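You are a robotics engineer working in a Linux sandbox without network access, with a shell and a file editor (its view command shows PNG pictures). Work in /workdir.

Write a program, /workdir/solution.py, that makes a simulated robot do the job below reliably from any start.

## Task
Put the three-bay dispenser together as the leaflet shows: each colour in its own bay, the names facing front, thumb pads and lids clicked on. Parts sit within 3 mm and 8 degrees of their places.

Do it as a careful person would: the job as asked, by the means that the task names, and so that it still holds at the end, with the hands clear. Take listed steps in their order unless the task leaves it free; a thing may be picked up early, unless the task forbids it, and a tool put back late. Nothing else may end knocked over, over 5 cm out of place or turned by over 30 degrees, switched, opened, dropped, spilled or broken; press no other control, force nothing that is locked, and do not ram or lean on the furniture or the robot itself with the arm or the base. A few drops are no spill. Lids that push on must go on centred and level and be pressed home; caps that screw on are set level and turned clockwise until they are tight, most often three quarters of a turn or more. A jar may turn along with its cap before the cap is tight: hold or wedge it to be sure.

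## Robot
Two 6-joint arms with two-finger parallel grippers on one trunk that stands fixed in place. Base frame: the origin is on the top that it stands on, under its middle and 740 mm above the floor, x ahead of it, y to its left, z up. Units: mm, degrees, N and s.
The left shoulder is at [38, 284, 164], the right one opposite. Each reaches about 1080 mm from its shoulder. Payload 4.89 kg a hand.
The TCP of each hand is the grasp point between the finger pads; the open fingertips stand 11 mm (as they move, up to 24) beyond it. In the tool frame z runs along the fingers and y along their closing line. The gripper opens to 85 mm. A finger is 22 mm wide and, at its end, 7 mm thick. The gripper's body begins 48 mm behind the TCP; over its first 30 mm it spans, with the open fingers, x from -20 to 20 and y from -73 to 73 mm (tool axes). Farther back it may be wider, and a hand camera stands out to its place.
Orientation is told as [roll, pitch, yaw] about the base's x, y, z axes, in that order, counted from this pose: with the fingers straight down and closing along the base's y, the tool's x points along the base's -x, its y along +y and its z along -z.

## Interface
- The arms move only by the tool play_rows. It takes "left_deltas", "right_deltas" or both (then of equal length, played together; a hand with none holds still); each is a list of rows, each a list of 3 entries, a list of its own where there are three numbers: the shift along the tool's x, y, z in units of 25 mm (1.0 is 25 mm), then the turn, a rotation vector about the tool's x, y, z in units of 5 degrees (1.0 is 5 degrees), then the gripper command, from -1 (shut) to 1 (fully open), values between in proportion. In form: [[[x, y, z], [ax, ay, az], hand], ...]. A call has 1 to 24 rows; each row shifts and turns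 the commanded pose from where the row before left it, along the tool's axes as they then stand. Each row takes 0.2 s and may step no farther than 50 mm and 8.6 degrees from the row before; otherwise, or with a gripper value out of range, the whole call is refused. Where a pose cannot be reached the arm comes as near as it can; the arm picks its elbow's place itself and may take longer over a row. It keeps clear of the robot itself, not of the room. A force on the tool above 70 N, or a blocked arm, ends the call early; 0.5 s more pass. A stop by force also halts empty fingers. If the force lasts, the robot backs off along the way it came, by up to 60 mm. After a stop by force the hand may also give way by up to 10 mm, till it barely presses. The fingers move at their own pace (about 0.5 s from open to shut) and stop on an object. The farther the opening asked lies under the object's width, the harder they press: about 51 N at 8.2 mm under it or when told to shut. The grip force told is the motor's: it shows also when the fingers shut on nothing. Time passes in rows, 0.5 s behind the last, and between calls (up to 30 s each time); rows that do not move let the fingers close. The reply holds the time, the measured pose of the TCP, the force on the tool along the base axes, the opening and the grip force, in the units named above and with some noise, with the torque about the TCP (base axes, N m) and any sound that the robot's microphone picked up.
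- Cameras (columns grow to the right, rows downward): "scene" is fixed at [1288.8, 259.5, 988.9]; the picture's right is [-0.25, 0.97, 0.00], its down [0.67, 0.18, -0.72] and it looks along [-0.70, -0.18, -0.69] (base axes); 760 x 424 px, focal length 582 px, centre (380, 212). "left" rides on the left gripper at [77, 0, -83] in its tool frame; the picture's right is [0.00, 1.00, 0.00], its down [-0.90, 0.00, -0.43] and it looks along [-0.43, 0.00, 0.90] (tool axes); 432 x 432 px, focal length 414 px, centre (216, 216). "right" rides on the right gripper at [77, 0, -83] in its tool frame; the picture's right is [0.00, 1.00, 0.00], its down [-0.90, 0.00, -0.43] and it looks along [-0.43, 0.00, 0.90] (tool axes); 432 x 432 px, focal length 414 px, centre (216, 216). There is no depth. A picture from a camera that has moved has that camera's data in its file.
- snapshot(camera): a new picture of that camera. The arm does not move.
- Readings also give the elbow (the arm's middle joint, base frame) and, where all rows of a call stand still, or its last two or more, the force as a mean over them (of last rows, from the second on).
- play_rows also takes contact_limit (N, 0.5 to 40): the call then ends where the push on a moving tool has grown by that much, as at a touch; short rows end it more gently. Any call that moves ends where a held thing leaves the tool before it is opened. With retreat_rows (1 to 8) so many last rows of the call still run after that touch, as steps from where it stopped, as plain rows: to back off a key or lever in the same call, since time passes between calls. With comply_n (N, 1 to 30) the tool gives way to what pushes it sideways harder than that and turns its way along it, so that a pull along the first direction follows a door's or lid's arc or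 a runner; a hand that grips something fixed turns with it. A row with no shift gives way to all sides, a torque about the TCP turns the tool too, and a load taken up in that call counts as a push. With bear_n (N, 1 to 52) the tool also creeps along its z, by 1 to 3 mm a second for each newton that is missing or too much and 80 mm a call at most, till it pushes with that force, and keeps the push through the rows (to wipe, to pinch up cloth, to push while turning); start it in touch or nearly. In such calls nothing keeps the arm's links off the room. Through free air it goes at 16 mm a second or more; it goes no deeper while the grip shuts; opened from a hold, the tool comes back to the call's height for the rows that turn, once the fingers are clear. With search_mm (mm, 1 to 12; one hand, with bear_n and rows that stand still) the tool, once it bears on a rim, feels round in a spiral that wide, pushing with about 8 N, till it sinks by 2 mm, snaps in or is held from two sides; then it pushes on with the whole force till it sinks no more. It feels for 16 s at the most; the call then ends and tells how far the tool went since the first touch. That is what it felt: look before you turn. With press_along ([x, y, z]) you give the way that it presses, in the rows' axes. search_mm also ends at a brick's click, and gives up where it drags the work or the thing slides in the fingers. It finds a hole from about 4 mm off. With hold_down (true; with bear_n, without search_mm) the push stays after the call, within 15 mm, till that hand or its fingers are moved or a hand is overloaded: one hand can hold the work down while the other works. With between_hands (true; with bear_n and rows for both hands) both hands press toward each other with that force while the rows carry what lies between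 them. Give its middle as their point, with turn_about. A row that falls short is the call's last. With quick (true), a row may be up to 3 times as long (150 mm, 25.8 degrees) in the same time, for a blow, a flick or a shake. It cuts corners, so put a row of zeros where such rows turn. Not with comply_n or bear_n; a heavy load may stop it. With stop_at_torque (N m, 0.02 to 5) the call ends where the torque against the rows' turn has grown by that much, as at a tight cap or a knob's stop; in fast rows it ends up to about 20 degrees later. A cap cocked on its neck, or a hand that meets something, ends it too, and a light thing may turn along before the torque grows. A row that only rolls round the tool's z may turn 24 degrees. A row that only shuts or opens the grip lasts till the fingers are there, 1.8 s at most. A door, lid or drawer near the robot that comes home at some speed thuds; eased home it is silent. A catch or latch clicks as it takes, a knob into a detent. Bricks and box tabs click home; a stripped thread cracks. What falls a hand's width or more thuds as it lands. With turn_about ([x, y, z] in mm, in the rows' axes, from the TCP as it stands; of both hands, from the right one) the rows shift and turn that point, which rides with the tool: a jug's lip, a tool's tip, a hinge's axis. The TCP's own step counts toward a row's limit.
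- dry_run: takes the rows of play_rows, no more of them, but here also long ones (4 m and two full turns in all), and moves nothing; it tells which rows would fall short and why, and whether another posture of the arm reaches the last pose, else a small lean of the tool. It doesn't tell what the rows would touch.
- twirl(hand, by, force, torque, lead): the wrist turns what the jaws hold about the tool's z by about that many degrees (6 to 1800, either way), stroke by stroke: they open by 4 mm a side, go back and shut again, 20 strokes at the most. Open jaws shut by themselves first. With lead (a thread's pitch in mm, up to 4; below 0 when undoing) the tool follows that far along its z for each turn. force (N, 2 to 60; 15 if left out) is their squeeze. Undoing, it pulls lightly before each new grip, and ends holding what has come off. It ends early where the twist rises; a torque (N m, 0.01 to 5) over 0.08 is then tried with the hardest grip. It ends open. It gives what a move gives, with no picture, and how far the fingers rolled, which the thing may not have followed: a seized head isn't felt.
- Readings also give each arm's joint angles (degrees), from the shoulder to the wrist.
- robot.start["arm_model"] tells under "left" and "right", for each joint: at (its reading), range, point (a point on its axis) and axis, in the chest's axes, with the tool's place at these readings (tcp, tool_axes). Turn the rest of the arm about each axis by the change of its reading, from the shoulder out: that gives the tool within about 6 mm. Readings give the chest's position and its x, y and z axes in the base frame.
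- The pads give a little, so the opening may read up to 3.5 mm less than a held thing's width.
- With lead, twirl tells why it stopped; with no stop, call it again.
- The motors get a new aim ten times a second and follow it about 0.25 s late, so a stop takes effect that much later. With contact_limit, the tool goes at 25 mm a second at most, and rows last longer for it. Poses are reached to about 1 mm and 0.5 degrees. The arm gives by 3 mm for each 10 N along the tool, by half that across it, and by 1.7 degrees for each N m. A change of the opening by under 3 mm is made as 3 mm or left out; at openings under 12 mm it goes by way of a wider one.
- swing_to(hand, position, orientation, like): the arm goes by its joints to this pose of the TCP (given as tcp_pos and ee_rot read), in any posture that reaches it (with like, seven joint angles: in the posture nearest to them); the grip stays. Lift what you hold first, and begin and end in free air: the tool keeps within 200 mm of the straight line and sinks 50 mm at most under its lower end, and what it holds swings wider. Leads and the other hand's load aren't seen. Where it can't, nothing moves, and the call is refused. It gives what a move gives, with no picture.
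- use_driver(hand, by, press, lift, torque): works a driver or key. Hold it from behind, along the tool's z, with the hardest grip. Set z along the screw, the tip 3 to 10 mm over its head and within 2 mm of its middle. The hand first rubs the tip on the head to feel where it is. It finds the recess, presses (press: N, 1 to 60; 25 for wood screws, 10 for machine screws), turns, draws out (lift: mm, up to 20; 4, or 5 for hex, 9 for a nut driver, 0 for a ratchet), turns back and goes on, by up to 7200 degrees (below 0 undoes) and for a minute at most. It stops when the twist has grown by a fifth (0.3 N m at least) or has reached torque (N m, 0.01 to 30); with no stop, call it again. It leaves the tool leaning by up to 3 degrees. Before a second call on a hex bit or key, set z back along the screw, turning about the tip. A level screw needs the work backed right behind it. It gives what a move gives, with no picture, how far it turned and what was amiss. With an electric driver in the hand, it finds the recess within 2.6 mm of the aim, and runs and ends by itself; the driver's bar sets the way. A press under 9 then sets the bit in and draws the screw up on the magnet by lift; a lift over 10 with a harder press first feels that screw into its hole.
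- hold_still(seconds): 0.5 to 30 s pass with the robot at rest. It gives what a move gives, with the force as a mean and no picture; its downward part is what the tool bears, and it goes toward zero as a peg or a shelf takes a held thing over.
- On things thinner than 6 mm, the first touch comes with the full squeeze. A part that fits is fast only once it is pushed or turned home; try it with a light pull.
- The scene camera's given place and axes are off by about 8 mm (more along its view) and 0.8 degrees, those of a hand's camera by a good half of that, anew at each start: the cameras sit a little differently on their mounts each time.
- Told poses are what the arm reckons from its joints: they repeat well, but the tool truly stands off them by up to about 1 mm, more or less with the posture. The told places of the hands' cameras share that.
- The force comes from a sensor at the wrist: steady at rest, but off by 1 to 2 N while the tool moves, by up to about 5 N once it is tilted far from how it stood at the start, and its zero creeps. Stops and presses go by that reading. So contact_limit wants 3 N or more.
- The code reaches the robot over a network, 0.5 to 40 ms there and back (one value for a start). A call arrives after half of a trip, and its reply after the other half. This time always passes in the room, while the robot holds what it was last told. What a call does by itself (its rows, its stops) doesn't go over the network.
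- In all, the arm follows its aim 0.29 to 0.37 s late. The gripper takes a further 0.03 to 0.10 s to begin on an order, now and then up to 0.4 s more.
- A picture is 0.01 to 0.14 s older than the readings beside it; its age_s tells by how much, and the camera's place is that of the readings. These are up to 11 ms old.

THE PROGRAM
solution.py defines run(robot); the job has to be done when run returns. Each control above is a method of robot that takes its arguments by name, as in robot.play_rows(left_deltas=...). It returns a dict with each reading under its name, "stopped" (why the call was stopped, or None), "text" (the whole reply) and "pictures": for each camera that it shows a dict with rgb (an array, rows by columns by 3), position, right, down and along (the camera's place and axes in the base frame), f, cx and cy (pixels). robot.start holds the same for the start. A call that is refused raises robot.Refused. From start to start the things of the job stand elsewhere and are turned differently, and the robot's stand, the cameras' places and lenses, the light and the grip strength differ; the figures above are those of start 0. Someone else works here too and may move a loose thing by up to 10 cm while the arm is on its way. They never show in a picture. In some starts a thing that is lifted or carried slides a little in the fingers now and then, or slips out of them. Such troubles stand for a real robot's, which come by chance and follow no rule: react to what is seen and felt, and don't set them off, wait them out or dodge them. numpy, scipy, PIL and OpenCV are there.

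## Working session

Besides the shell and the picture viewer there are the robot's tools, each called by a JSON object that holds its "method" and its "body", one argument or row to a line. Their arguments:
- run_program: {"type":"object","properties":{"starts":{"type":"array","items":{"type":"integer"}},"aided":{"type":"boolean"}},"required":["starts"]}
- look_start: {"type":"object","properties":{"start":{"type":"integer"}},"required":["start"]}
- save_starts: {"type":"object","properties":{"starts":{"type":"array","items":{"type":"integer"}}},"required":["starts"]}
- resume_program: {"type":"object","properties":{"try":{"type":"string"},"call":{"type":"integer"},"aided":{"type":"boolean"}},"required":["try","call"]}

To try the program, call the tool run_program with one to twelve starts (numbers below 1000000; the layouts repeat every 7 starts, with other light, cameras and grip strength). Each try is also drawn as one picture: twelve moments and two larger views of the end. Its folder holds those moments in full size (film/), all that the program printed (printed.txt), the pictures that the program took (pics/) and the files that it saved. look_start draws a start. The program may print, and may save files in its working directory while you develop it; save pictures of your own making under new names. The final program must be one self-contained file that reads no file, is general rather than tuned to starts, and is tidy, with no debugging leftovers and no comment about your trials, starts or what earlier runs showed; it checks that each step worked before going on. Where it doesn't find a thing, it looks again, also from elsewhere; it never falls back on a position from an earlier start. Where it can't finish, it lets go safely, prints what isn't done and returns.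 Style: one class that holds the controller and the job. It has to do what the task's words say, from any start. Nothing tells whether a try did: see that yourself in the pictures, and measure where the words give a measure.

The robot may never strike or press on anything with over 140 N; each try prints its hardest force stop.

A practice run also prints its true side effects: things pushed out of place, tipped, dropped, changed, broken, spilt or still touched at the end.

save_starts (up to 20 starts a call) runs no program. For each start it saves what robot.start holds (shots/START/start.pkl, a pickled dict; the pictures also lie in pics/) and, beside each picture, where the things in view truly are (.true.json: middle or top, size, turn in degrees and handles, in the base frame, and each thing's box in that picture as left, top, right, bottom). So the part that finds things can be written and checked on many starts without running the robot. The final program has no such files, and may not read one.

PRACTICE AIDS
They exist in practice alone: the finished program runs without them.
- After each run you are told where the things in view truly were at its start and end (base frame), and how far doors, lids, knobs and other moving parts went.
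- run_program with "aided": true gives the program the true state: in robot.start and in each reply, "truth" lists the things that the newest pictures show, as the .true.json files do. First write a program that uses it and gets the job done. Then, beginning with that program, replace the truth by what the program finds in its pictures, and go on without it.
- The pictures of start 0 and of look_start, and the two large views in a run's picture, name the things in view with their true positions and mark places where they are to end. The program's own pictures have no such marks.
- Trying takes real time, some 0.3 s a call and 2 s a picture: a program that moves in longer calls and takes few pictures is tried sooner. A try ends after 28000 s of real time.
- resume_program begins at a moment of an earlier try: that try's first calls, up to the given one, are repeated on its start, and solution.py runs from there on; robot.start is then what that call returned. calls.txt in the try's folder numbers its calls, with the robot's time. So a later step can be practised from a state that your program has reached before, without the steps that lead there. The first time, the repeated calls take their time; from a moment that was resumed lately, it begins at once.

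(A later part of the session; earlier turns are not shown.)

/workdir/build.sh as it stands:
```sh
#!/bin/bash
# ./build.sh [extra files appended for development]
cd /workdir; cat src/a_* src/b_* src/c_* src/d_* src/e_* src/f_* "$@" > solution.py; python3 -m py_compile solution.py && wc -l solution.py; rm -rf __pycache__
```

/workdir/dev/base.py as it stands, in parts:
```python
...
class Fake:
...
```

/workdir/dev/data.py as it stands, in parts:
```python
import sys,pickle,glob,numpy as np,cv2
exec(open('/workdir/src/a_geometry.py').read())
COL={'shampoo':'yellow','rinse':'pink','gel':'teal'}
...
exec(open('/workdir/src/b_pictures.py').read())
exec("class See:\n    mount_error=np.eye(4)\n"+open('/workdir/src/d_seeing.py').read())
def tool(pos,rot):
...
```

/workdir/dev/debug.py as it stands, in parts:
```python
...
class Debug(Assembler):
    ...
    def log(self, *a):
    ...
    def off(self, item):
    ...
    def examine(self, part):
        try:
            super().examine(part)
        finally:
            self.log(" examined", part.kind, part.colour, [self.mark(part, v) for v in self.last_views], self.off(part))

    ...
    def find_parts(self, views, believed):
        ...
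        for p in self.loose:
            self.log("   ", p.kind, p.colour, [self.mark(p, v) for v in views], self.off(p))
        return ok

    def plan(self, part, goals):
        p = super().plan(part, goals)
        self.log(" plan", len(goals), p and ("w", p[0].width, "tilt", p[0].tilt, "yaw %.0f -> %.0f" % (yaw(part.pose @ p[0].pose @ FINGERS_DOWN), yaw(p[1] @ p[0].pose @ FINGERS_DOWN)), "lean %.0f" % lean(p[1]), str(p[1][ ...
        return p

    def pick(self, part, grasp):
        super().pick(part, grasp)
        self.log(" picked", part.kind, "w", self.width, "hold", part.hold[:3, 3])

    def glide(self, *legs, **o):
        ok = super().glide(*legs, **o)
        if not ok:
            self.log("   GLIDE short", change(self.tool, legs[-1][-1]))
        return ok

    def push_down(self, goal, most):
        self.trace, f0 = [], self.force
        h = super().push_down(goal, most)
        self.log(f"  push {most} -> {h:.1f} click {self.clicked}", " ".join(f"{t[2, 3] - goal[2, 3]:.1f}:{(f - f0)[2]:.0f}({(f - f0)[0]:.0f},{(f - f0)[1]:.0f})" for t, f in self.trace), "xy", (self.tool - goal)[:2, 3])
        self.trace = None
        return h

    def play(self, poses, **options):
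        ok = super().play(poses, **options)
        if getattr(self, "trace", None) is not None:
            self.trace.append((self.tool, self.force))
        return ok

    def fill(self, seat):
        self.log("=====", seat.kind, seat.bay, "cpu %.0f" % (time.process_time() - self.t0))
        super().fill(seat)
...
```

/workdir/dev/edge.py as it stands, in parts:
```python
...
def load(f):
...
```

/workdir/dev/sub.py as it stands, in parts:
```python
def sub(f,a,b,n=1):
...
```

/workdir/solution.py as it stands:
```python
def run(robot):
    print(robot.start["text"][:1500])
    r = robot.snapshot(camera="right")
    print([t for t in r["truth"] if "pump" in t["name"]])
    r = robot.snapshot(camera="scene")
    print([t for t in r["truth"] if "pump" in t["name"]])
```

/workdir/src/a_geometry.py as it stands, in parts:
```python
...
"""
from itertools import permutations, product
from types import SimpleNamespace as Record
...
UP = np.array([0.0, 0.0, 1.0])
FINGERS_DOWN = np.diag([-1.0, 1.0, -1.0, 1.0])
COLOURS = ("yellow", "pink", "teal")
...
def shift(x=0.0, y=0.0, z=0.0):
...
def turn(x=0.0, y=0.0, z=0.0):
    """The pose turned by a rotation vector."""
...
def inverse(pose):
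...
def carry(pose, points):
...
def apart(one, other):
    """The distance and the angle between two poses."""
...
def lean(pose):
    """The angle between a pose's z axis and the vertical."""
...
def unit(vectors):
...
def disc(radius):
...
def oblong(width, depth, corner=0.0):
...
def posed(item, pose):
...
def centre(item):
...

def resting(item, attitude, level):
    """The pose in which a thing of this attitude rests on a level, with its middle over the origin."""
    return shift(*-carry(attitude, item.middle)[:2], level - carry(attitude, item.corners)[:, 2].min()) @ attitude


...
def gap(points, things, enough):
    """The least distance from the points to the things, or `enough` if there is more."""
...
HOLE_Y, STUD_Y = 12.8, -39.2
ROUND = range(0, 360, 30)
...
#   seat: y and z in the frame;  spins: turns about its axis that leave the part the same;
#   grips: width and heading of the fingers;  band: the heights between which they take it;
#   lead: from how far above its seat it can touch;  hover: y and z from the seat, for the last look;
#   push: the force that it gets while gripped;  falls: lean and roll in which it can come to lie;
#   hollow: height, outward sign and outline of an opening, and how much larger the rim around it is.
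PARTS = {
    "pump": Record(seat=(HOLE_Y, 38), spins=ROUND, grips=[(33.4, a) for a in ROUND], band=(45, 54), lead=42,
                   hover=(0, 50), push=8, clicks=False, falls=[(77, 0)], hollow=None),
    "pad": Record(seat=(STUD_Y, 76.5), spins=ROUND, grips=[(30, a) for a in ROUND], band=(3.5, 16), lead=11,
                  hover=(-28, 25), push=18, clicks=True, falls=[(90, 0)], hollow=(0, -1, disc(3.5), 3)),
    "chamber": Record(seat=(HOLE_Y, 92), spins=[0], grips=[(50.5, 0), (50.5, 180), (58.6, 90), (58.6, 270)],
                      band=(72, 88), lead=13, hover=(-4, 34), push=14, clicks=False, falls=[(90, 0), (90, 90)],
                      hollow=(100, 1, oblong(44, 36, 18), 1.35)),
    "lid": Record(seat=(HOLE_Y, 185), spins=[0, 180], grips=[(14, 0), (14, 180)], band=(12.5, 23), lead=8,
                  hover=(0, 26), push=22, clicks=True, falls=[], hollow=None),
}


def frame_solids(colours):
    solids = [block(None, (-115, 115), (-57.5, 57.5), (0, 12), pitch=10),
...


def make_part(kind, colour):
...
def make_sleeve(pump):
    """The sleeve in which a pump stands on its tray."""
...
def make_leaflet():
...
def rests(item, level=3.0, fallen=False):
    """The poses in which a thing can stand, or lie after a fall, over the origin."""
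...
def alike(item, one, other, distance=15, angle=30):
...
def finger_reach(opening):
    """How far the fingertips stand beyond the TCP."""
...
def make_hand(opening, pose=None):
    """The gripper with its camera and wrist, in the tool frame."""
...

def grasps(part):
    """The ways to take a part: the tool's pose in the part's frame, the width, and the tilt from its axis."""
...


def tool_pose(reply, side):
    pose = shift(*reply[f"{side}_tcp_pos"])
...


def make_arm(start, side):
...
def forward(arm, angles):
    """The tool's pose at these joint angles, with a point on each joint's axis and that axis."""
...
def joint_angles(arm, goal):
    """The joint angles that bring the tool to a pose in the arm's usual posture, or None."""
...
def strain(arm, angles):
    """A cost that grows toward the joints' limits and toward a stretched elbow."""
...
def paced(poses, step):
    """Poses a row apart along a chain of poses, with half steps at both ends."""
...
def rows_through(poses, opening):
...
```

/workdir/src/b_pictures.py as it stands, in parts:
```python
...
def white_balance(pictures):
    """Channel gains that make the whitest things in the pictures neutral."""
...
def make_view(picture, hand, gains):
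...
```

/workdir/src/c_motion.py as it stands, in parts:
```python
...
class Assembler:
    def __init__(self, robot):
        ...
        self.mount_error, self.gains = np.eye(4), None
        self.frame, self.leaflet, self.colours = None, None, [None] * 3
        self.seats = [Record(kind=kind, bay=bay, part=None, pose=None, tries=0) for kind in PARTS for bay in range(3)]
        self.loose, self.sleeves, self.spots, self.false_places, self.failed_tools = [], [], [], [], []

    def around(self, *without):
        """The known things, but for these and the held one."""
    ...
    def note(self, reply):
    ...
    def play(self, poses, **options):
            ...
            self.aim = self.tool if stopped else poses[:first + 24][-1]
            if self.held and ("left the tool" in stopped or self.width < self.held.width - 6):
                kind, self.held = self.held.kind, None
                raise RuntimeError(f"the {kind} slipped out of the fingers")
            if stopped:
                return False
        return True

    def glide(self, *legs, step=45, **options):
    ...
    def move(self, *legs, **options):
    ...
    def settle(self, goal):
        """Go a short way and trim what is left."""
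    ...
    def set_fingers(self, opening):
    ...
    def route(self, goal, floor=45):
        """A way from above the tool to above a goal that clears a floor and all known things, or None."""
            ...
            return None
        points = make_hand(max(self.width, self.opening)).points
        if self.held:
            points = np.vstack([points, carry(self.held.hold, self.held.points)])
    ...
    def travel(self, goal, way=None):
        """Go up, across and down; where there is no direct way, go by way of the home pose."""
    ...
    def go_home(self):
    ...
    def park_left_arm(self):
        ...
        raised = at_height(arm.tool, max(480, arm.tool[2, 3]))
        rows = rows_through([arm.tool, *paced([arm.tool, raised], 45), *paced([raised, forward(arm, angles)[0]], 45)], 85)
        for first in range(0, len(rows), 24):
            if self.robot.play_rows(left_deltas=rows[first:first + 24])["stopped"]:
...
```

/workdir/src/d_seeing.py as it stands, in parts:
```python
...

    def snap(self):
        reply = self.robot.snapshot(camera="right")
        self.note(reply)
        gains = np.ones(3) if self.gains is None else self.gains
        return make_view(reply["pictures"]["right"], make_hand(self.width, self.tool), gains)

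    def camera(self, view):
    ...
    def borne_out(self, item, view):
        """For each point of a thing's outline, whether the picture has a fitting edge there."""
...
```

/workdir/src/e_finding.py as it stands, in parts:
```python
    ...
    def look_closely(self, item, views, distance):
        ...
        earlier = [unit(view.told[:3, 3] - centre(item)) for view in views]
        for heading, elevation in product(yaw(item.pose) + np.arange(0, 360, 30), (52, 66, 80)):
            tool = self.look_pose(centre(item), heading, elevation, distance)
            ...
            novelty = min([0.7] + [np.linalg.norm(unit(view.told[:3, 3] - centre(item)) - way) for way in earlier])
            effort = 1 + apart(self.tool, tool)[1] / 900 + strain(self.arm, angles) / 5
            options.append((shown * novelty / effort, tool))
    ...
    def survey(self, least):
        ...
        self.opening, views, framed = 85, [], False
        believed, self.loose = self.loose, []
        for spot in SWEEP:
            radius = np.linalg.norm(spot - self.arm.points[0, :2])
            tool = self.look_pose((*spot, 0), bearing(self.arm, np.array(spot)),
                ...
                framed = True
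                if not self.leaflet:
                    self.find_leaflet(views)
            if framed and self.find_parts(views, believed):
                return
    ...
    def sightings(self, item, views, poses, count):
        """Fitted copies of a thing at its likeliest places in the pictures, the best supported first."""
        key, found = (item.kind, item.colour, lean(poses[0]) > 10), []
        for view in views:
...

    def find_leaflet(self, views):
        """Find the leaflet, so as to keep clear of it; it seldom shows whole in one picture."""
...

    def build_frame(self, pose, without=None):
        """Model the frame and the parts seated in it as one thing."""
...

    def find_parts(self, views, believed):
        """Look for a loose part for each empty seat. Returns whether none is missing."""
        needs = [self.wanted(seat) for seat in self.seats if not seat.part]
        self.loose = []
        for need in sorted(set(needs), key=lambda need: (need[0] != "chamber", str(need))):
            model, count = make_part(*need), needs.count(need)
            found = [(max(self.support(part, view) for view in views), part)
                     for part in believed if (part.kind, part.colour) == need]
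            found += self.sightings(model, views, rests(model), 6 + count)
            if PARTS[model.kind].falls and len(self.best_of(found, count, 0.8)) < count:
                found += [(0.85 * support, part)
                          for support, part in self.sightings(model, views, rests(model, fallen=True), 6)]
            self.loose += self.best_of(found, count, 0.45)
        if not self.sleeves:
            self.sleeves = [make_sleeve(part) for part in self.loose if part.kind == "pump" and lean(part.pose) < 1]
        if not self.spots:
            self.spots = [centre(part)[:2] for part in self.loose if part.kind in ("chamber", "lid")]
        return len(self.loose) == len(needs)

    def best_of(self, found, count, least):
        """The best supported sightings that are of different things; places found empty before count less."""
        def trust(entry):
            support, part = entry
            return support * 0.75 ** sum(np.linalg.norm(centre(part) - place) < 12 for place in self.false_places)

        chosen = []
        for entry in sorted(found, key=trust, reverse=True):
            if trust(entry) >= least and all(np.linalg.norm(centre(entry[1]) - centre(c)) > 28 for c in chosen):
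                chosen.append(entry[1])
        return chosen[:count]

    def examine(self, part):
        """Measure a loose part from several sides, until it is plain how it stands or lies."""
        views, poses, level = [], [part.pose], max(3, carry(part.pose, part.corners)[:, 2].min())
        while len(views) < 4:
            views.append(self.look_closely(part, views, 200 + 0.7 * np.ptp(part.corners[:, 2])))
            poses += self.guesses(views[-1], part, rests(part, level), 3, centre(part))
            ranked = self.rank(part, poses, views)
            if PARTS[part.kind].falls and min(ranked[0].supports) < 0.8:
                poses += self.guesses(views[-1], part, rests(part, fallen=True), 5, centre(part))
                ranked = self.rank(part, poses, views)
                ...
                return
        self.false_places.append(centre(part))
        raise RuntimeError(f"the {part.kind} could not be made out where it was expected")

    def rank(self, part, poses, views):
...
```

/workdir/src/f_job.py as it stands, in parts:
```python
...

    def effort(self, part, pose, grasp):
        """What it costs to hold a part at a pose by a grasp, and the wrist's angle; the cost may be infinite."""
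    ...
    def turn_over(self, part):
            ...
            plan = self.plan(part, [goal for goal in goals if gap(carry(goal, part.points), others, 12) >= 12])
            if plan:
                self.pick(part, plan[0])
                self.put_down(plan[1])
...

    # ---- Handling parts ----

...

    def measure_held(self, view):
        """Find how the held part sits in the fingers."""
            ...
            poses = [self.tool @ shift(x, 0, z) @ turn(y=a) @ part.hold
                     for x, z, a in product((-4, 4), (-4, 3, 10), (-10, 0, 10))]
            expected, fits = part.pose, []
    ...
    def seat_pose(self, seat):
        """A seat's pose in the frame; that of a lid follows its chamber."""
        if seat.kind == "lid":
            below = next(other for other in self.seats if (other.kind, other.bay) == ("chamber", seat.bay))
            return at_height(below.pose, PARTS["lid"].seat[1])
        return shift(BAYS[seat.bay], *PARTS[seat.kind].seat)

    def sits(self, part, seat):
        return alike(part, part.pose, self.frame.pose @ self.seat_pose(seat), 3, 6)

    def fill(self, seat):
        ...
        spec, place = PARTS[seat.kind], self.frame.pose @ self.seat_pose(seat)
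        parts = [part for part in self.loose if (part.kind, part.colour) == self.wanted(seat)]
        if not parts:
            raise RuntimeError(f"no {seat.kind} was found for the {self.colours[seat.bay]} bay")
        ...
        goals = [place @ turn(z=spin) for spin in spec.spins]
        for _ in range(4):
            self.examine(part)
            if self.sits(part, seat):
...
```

```bash
cd /workdir && cp -r src /tmp/src_014 && cat > /tmp/p.py <<'E'
exec(open('/workdir/dev/sub.py').read())
A,C,D,E_,F='src/a_geometry.py','src/c_motion.py','src/d_seeing.py','src/e_finding.py','src/f_job.py'
sub(A,'from itertools import','from functools import lru_cache\nfrom itertools import')
sub(A,'''#   grips: width and heading of the fingers;  band: the heights between which they take it;
''','''#   grips: width and heading of the fingers;  band: the heights between which they take it;
#   skews: by how much they may come aslant, so that they rock it as they shut;
''')
s=open(A).read(); i=s.index('PARTS = {'); j=s.index('def frame_solids')
s=s[:i]+'''PARTS = {
    "pump": Record(seat=(HOLE_Y, 38), spins=ROUND, grips=[(33.4, a) for a in ROUND], band=(44.5, 54), skews=[],
                   lead=42, hover=(0, 50), push=8, clicks=False, falls=[(77, 0)], hollow=None),
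    "pad": Record(seat=(STUD_Y, 76.5), spins=ROUND, grips=[(30, a) for a in ROUND], band=(3.5, 16), skews=[],
                  lead=11, hover=(-28, 25), push=18, clicks=True, falls=[(90, 0)], hollow=(0, -1, disc(3.5), 3)),
    "chamber": Record(seat=(HOLE_Y, 92), spins=[0], grips=[(50.5, 0), (50.5, 180), (58.6, 90), (58.6, 270)],
                      band=(72, 88), skews=[-22, -12, 12, 22], lead=13, hover=(-4, 34), push=14, clicks=False,
                      falls=[(90, 0), (90, 90)], hollow=(100, 1, oblong(44, 36, 18), 1.35)),
    "lid": Record(seat=(HOLE_Y, 185), spins=[0, 180], grips=[(14, 0), (14, 180)], band=(12.5, 23), skews=[-14, 14],
                  lead=8, hover=(0, 26), push=22, clicks=True, falls=[], hollow=None),
}


'''+s[j:]
i=s.index('def grasps(part)'); j=s.index('def tool_pose')
s=s[:i]+'''@lru_cache
def hand_points(opening):
    return make_hand(opening).points


def grasps(part, spare=16, offsets=(0,)):
    """The ways to take a part: the tool's pose in the part's frame as it holds it and as it comes to it.

    A grasp across the part's axis is offered at each of the offsets from its middle.
    """
    spec = PARTS[part.kind]
    (low, top), height = spec.band, part.corners[:, 2].max()
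    tilts = [*range(-60, 61, 10), *([*range(75, 286, 15)] if spec.hollow else [])]
    for (width, heading), tilt in product(spec.grips, tilts):
        across, along = abs(np.sin(np.radians(tilt))), np.cos(np.radians(tilt))
        if abs(along) < 0.4:
            levels, depth = [height / 2 + offset for offset in offsets if abs(offset) < height / 2], 5
        else:
            levels, depth = [top if along > 0 else height - top], (top - low - 11 * across) / abs(along)
        for level in levels:
            pose = turn(z=heading) @ shift(z=level) @ turn(y=tilt) @ FINGERS_DOWN @ shift(z=depth - finger_reach(width))
            yield Record(holding=pose, coming=pose, width=width, opening=width + spare, tilt=tilt, skew=0)


def awkward_grasps(part):
    """Ways to take a part that is hemmed in or far off: with little room to spare, near its ends, or aslant."""
    for grasp in grasps(part, 10, (-30, 0, 30)):
        yield grasp
        tips = part.pose @ grasp.holding @ shift(z=finger_reach(grasp.width))
        for skew in PARTS[part.kind].skews if tips[2, 2] < -0.5 else ():
            axis = unit(np.cross(tips[:3, 1], UP))
            rocked = shift(*tips[:3, 3]) @ turn(*axis * skew) @ shift(*-tips[:3, 3]) @ part.pose
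            rocked = shift(z=lowest(part, part.pose) - lowest(part, rocked)) @ rocked
            coming, opening = inverse(part.pose) @ rocked @ grasp.holding, min(85, grasp.opening + 0.8 * abs(skew))
            if gap(carry(part.pose @ coming, hand_points(opening)), [part], 2) >= 2:
                yield Record(**{**vars(grasp), "coming": coming, "opening": opening, "skew": skew})


'''+s[j:]
open(A,'w').write(s)
sub(A,'''def resting(item, attitude, level):''','''def lowest(item, pose):
    return carry(pose, item.corners)[:, 2].min()


def resting(item, attitude, level):''')
sub(A,"level - carry(attitude, item.corners)[:, 2].min()) @ attitude","level - lowest(item, attitude)) @ attitude")

# ---- motion
sub(C,'''            if self.held and ("left the tool" in stopped or self.width < self.held.width - 6):
                kind, self.held = self.held.kind, None
                raise RuntimeError(f"the {kind} slipped out of the fingers")
            if stopped:
                return False
        return True
''','''            if self.held and ("left the tool" in stopped or self.width < self.held.width - 4):
                self.feel_grip()
            if stopped:
                return False
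        return True

    def feel_grip(self):
        """After a slip, tell whether the fingers have caught the part by a narrower place or have lost it."""
        self.note(self.robot.hold_still(seconds=0.5))
        part, self.held.width = self.held, self.width
        if self.width < 5:
            self.held = None
            raise RuntimeError(f"the {part.kind} slipped out of the fingers")
''')
sub(C,'''        rows = rows_through([arm.tool, *paced([arm.tool, raised], 45), *paced([raised, forward(arm, angles)[0]], 45)], 85)
''','''        parked = forward(arm, angles)[0]
        rows = rows_through([arm.tool, *paced([arm.tool, raised], 45), *paced([raised, parked], 45)], 85)
''')
sub(C,'''        points = make_hand(max(self.width, self.opening)).points
''','''        points = hand_points(round(max(self.width, self.opening)))
''')
sub(C,'''        self.frame, self.leaflet, self.colours''','''        self.stands = [make_arm(robot.start, "left").points[0], self.arm.points[0], robot.start["chest position"]]
        self.frame, self.leaflet, self.colours''')

# ---- seeing
sub(D,'''    def snap(self):
        reply = self.robot.snapshot(camera="right")
        self.note(reply)
        gains = np.ones(3) if self.gains is None else self.gains
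        return make_view(reply["pictures"]["right"], make_hand(self.width, self.tool), gains)
''','''    def snap(self, camera="right"):
        reply = self.robot.snapshot(camera=camera)
        self.note(reply)
        picture = reply["pictures"][camera]
        gains = self.gains if camera == "right" else None
        return make_view(picture, make_hand(self.width, self.tool), white_balance([picture]) if gains is None else gains)
''')
E
python3 /tmp/p.py && cat dev/sub.py
```

```text
def sub(f,a,b,n=1):
    s=open(f).read(); assert s.count(a)>=1,(f,a); open(f,'w').write(s.replace(a,b) if n==0 else s.replace(a,b,n))
```

```bash
cd /workdir && cat > /tmp/p.py <<'E'
exec(open('/workdir/dev/sub.py').read())
A,C,D,E_,F='src/a_geometry.py','src/c_motion.py','src/d_seeing.py','src/e_finding.py','src/f_job.py'
def cut(f,a,b,new):
    s=open(f).read(); i=s.index(a); j=s.index(b,i); open(f,'w').write(s[:i]+new+s[j:])
sub(A,'falls=[(90, 0), (90, 90)], hollow=(100','falls=[(90, 0), (90, 90), (50, 0), (50, 90)], hollow=(100')
sub(D,'''        gains = self.gains if camera == "right" else None
        return make_view(picture, make_hand(self.width, self.tool), white_balance([picture]) if gains is None else gains)
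''','''        gains = white_balance([picture]) if camera == "scene" or self.gains is None else self.gains
        return make_view(picture, make_hand(self.width, self.tool), gains)
''')
sub(E_,'(52, 66, 80)','(38, 52, 66, 80)')
sub(E_,"effort = 1 + apart(self.tool, tool)[1] / 900 + strain(self.arm, angles) / 5","effort = 1 + apart(self.tool, tool)[1] / 900 + strain(self.arm, angles) / 5 + (elevation < 45)")
sub(E_,'''        believed, self.loose = self.loose, []
''','''        believed, self.loose = self.loose, []
        overview = None if self.leaflet else self.snap("scene")
''')
sub(E_,'''                if not self.leaflet:
                    self.find_leaflet(views)
''','''                if overview:
                    self.find_leaflet(overview, views)
''')
sub(E_,"key, found = (item.kind, item.colour, lean(poses[0]) > 10), []","key, found = (item.kind, item.colour, poses[0].tobytes()), []")
cut(E_,'    def find_leaflet','    def build_frame','''    def locate(self, item, view, poses, near):
        """Move a thing to its best pose near a point. Returns whether the picture bears that pose out."""
        fits = [(0, item.pose)]
        for item.pose in self.guesses(view, item, poses, 6, near):
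            self.fit(item, [view], (20, 20, 0, 0, 0, 6), reaches=(9, 5, 3, 2, 2))
            fits.append(((2 * self.borne_out(item, view) - 1).sum(), item.pose))
        score, item.pose = max(fits, key=lambda entry: entry[0])
        return score > 0

    def find_leaflet(self, overview, views):
        """Find the leaflet behind the frame, so as to keep clear of it.

        Only the scene camera shows it whole. Where that camera sees the frame tells how far it is off.
        """
        known, leaflet = self.frame.pose, make_leaflet()
        self.locate(self.frame, overview, [resting(self.frame, known, 0)], centre(self.frame))
        facing = [pose for pose in rests(leaflet, 0) if pose[:3, 1] @ known[:3, 1] > 0.7]
        found = self.locate(leaflet, overview, facing, carry(known, (0, 260, 130)))
        offset, self.frame.pose = (known - self.frame.pose)[:3, 3], known
        if found:
            self.leaflet = posed(leaflet, shift(*offset) @ leaflet.pose)
            self.fit(self.leaflet, views, (5, 5, 0, 0, 0, 1), reaches=(12, 7, 4, 2))

''')
cut(E_,'    def find_parts','    def examine','''    def find_parts(self, views, believed):
        """Look for a loose part for each empty seat. Returns whether all are found and none is in doubt.

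        First come the places where parts were and the seats they were brought to, then the table, then the frame's top.
        """
        empty, self.loose = [seat for seat in self.seats if not seat.part], []
        needs = [self.wanted(seat) for seat in empty]
        for need in sorted(set(needs), key=lambda need: (need[0] != "chamber", str(need))):
            model, count = make_part(*need), needs.count(need)
            brought = [posed(model, self.frame.pose @ self.seat_pose(seat))
                       for seat in empty if seat.tries and self.wanted(seat) == need]
            for part in brought:
                self.fit(part, views, (4, 4, 4, 5, 5, 5))
            found = [(max(self.support(part, view) for view in views), part)
                     for part in believed + brought if (part.kind, part.colour) == need]
            for level, fallen in product((3, 85), (False, True)):
                poses = rests(model, level, fallen)
                if poses and len(self.best_of(found, count, 0.8 if level == 3 else 0.6)) < count:
                    found += [(support * (0.85 if fallen else 1), part)
                              for support, part in self.sightings(model, views, poses, 6 + count)]
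            self.loose += self.best_of(found, count, 0.1)
        if not self.sleeves:
            self.sleeves = [make_sleeve(part) for part in self.loose if part.kind == "pump" and lean(part.pose) < 1]
        if not self.spots:
            self.spots = [centre(part)[:2] for part in self.loose if part.kind in ("chamber", "lid")]
        return sum(part.trust >= 0.45 for part in self.loose) == len(needs)

    def best_of(self, found, count, least):
        """The most trusted sightings that are of different things; those at places that gave trouble count less."""
        chosen = []
        for support, part in found:
            place = centre(part)
            troubles = sum(np.linalg.norm(place - other) < 12 for other in self.troubled_places)
            possible = support >= 0.45 and np.linalg.norm((place - self.stands)[:, :2], axis=1).min() > 90
            part.trust = possible * support * 0.75 ** troubles
        for part in sorted((part for _, part in found), key=lambda part: -part.trust):
            if part.trust >= least and all(np.linalg.norm(centre(part) - centre(other)) > 28 for other in chosen):
                chosen.append(part)
        return chosen[:count]

''')
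sub(C,"self.false_places, self.failed_tools","self.troubled_places, self.failed_tools")
cut(E_,'    def examine','            ranked = self.rank(part, poses, views)','''    def examine(self, part):
        """Measure a loose part from several sides. Returns whether it is plain which way round it is."""
        views, poses, level = [], [part.pose], max(3, lowest(part, part.pose))
        self.troubled_places.append(centre(part))
        while len(views) < 4:
            views.append(self.look_closely(part, views, 200 + 0.7 * np.ptp(part.corners[:, 2])))
            poses += self.guesses(views[-1], part, rests(part, level), 3, centre(part))
''')
sub(E_,"rests(part, fallen=True), 5","rests(part, level, fallen=True), 5")
sub(E_,'''                return
        self.false_places.append(centre(part))
''','''                self.troubled_places.pop()
                return all(alike(part, copy.pose, best.pose, 60, 95) for copy in ranked
                           if copy.likeness > best.likeness - 12)
''')

cut(F,'    def effort','    # ---- Handling','''    def effort(self, part, pose, grasp, coming=False):
        """What it costs to hold a part at a pose, or to come to it, and the wrist's angle; the cost may be infinite."""
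        tool = pose @ (grasp.coming if coming else grasp.holding)
        tilt = lean(tool @ FINGERS_DOWN)
        if tilt > 62:
            return np.inf, 0
        key = (grasp.width, grasp.opening, *np.round(tool[:3].ravel(), 2))
        if key not in self.efforts:
            points = carry(tool, np.vstack([hand_points(grasp.width), hand_points(grasp.opening)]))
            room = gap(points + 4 * UP, self.around(part), 15)
            clear = room > 2 and points[:, 2].min() > lowest(part, pose) + 1.5
            angles = joint_angles(self.arm, tool) if clear else None
            failures = sum(int(apart(tool, failed)[1] < 18) + int(abs(tool[:3, 1] @ failed[:3, 1]) > 0.8)
                           for failed in self.failed_tools if apart(tool, failed)[0] < 30)
            cost = strain(self.arm, angles) + (tilt / 25) ** 2 + (15 - room) / 3 + 5 * failures
            self.efforts[key] = cost, 0 if angles is None else angles[5]
        return self.efforts[key]

    def plan(self, part, goals, ways=grasps):
        """The easiest grasp and goal for moving a part in one go, or None; it must be possible to go on from there."""
        self.efforts, reachable, options = {}, {}, []
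        for grasp in ways(part):
            taking, wrist = self.effort(part, part.pose, grasp, coming=True)
            for goal in goals if np.isfinite(taking) else ():
                leaving, wrist_then = self.effort(part, goal, grasp)
                if np.isfinite(leaving):
                    camera_behind = (goal @ grasp.holding)[:3, 0] @ self.frame.pose[:3, 1]
                    cost = taking + leaving + abs(wrist_then - wrist) / 240 - 1.2 * camera_behind
                    options.append((cost + (grasp.width + abs(grasp.skew)) / 4, grasp, goal))

        def reached(tool):
            key = tuple(np.round(tool[:3].ravel(), 2))
            if key not in reachable:
                reachable[key] = bool(self.route(tool))
            return reachable[key]

        from_above = [grasp for grasp in grasps(part) if abs(grasp.tilt) <= 50]
        for _, grasp, goal in sorted(options, key=lambda option: option[0]):
            if len(reachable) > 80:
                break
            if ((lean(goal) < 1 or any(self.effort(part, goal, other)[0] < 10 for other in from_above))
                    and reached(part.pose @ grasp.coming) and reached(goal @ grasp.holding)):
                return grasp, goal
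        return None

    def turn_over(self, part):
        """Set a part that cannot go straight to its seat down on a free spot: upright, or else lying better."""
        spec, others = PARTS[part.kind], self.around(part)
        standing = [turn(z=a) for a in ROUND if part.kind != "pump"]
        lying = [turn(z=a) @ turn(y=tip) @ turn(z=heading) for tip, _ in spec.falls[:1]
                 for _, heading in spec.grips for a in ROUND]
        for ways, attitudes in product((grasps, awkward_grasps), (standing, lying)):
            goals = [shift(*spot) @ resting(part, attitude, 4)
                     for spot in (*self.spots, centre(part)[:2]) for attitude in attitudes]
            plan = self.plan(part, [goal for goal in goals if gap(carry(goal, part.points), others, 12) >= 12], ways)
            if plan:
                self.pick(part, plan[0])
                self.put_down(plan[1])
                return
        self.troubled_places.append(centre(part))
        raise RuntimeError(f"there is no way to take the {part.kind}")

''')
cut(F,'    def pick','    def measure_held','''    def pick(self, part, grasp):
        """Take a part, looking once more on the way down and before the fingers shut."""
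        self.opening, tool = grasp.opening, part.pose @ grasp.coming
        self.failed_tools.append(tool)
        clearance = max(35, carry(part.pose, part.corners)[:, 2].max() + 15 - lowest(make_hand(grasp.width), tool))
        self.travel(shift(z=clearance) @ tool)
        for height in (clearance, 0):
            if not self.follow(part, self.snap(), (2, 2, 0.3, 0, 0, 2)):
                self.failed_tools.pop()
                raise RuntimeError(f"the {part.kind} is no longer where it was")
            tool = part.pose @ grasp.coming
            self.settle(shift(z=height) @ tool)
            if height:
                self.move([tool], step=5, contact_limit=6)
        self.set_fingers(0)
        if abs(self.width - grasp.width) > 3.5:
            self.set_fingers(grasp.opening)
            raise RuntimeError(f"the fingers did not take the {part.kind} squarely")
        self.failed_tools.pop()
        part.hold, part.width, part.origin = inverse(self.tool) @ tool @ inverse(grasp.holding), self.width, part.pose
        part.hold[1, 3] = 0
        self.held = part
        self.move([shift(z=10) @ self.tool], step=5)

''')
sub(F,"product((-4, 4), (-4, 3, 10), (-10, 0, 10))","product((-4, 4), (-4, 3, 10, 17), (-10, 0, 10))")
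sub(F,'''        if seat.kind == "lid":
            below = next(other for other in self.seats if (other.kind, other.bay) == ("chamber", seat.bay))
            return''','''        below = next(other for other in self.seats if (other.kind, other.bay) == ("chamber", seat.bay))
        if seat.kind == "lid" and below.part:
            return''')
sub(F,'''    def sits(self, part, seat):
        return alike(part, part.pose, self.frame.pose @ self.seat_pose(seat), 3, 6)
''','''    def sits(self, part, seat, distance=3, angle=6):
        return alike(part, part.pose, self.frame.pose @ self.seat_pose(seat), distance, angle)
''')
cut(F,'        parts = [part for part in self.loose if (part.kind','        if not parts','''        others = [other for other in self.seats if other is not seat and self.wanted(other) == self.wanted(seat)]
        parts = [part for part in self.loose if (part.kind, part.colour) == self.wanted(seat)
                 and not any(self.sits(part, other, 20, 40) for other in others if not other.part)]
''')
cut(F,'        for _ in range(4):\n            self.examine(part)','            if plan:\n                goal','''        for attempt in range(5):
            plain, plan = self.examine(part), None
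            if self.sits(part, seat):
                self.clicked = getattr(part, "clicked", False)
                break
            if plain or attempt > 2:
                plan = self.plan(part, goals)
                if not plan:
                    self.go_home()
                    plan = self.plan(part, goals)
''')
G='dev/debug.py'
sub(G,'''    def snap(self):
        view = super().snap()''','''    def snap(self, camera="right"):
        view = super().snap(camera)''')
sub(G,'''            super().examine(part)
        finally:''','''            plain = super().examine(part)
            if not plain:
                self.log(" NOT PLAIN")
            return plain
        finally:''')
sub(G,'''    def plan(self, part, goals):
        p = super().plan(part, goals)
        self.log(" plan", len(goals), p and ("w", p[0].width, "tilt", p[0].tilt,''','''    def plan(self, part, goals, ways=grasps):
        p = super().plan(part, goals, ways)
        self.log(" plan", ways.__name__, len(goals), p and ("w", p[0].width, "tilt", p[0].tilt, "skew", p[0].skew,''')
sub(G,"part.pose @ p[0].pose","part.pose @ p[0].coming"); sub(G,"p[1] @ p[0].pose","p[1] @ p[0].holding")
sub(G,'''self.log("   ", p.kind, p.colour, [''','''self.log("   ", p.kind, p.colour, "%.2f" % p.trust, [''')
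E
python3 /tmp/p.py && ./build.sh && awk 'length>120{print FILENAME": "FNR}' solution.py
cat > dev/t5.py <<'E'
# offline plan replay: t5.py run shot
exec(open('/workdir/dev/base.py').read())
run=sys.argv[1]; d=pickle.load(open(f'/workdir/runs/{run}/data.pkl','rb')); n=int(sys.argv[2])
S=Assembler(Fake(int(run.split('start')[1])%7)); sh=d[n]; S.colours=COLOURS
S.passable=lambda poses: True
S.tool=sh['tool']
for k,c,p in sh['around']:
    if k=='frame': fp=p
    elif k=='leaflet': S.leaflet=posed(make_leaflet(),p)
    elif k=='sleeve': pass
    else: S.loose.append(posed(make_part(k,c),p))
m=[m for m in sh['marks'] if m[0]!='frame'][-1]
part=posed(make_part(m[0],m[1]),m[2]); S.loose=[p for p in S.loose if (p.kind,p.colour)!=(m[0],m[1])]+[part]
for s in S.seats:
    if s.kind!='lid' and not any((p.kind,p.colour)==S.wanted(s) for p in S.loose): s.part=make_part(*S.wanted(s)); s.pose=S.seat_pose(s)
S.build_frame(fp)
S.spots=[np.array(t['centre'][:2]) for t in json.load(open(glob.glob(f'/workdir/shots/{int(run.split("start")[1])%7}/pics/*scene.true.json')[0]))['things'] if 'chamber' in t['name']]
if len(sys.argv)>3: x,y,a=map(float,sys.argv[3:6]); S.leaflet=posed(make_leaflet(),shift(x,y,0)@turn(z=a)@shift(y=-96))
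S.pick=lambda p,g: print('pick',g.width,g.opening,g.tilt,g.skew,'hand tilt',lean(p.pose@g.coming@FINGERS_DOWN),g.holding[:3,3])
S.put_down=lambda p: print('put',p[:3,3],lean(p))
t=time.time()
try: S.turn_over(part)
except RuntimeError as e: print(e)
print(time.time()-t)
E
python3 dev/t5.py 014_start5 88; python3 dev/t5.py 014_start4 79;  python3 dev/t5.py 014_start4 79 240 300 56
```

```text
1320 solution.py
pick 58.6 85 -60 22 hand tilt 40.18320269756355 [ 0.    5.5  91.17]
put [536.89 304.     4.  ] 0.0
2.8134560585021973
pick 50.5 60.5 285 0 hand tilt 15.00024244251975 [15.72 -0.   84.21]
put [516.65 181.91  33.24] 90.0
3.1736369132995605
pick 50.5 60.5 285 0 hand tilt 15.00024244251975 [15.72 -0.   84.21]
put [516.65 181.91  33.24] 90.0
3.2666304111480713
```

```bash
cd /workdir && ./build.sh dev/debug.py
```

```text
1492 solution.py
```

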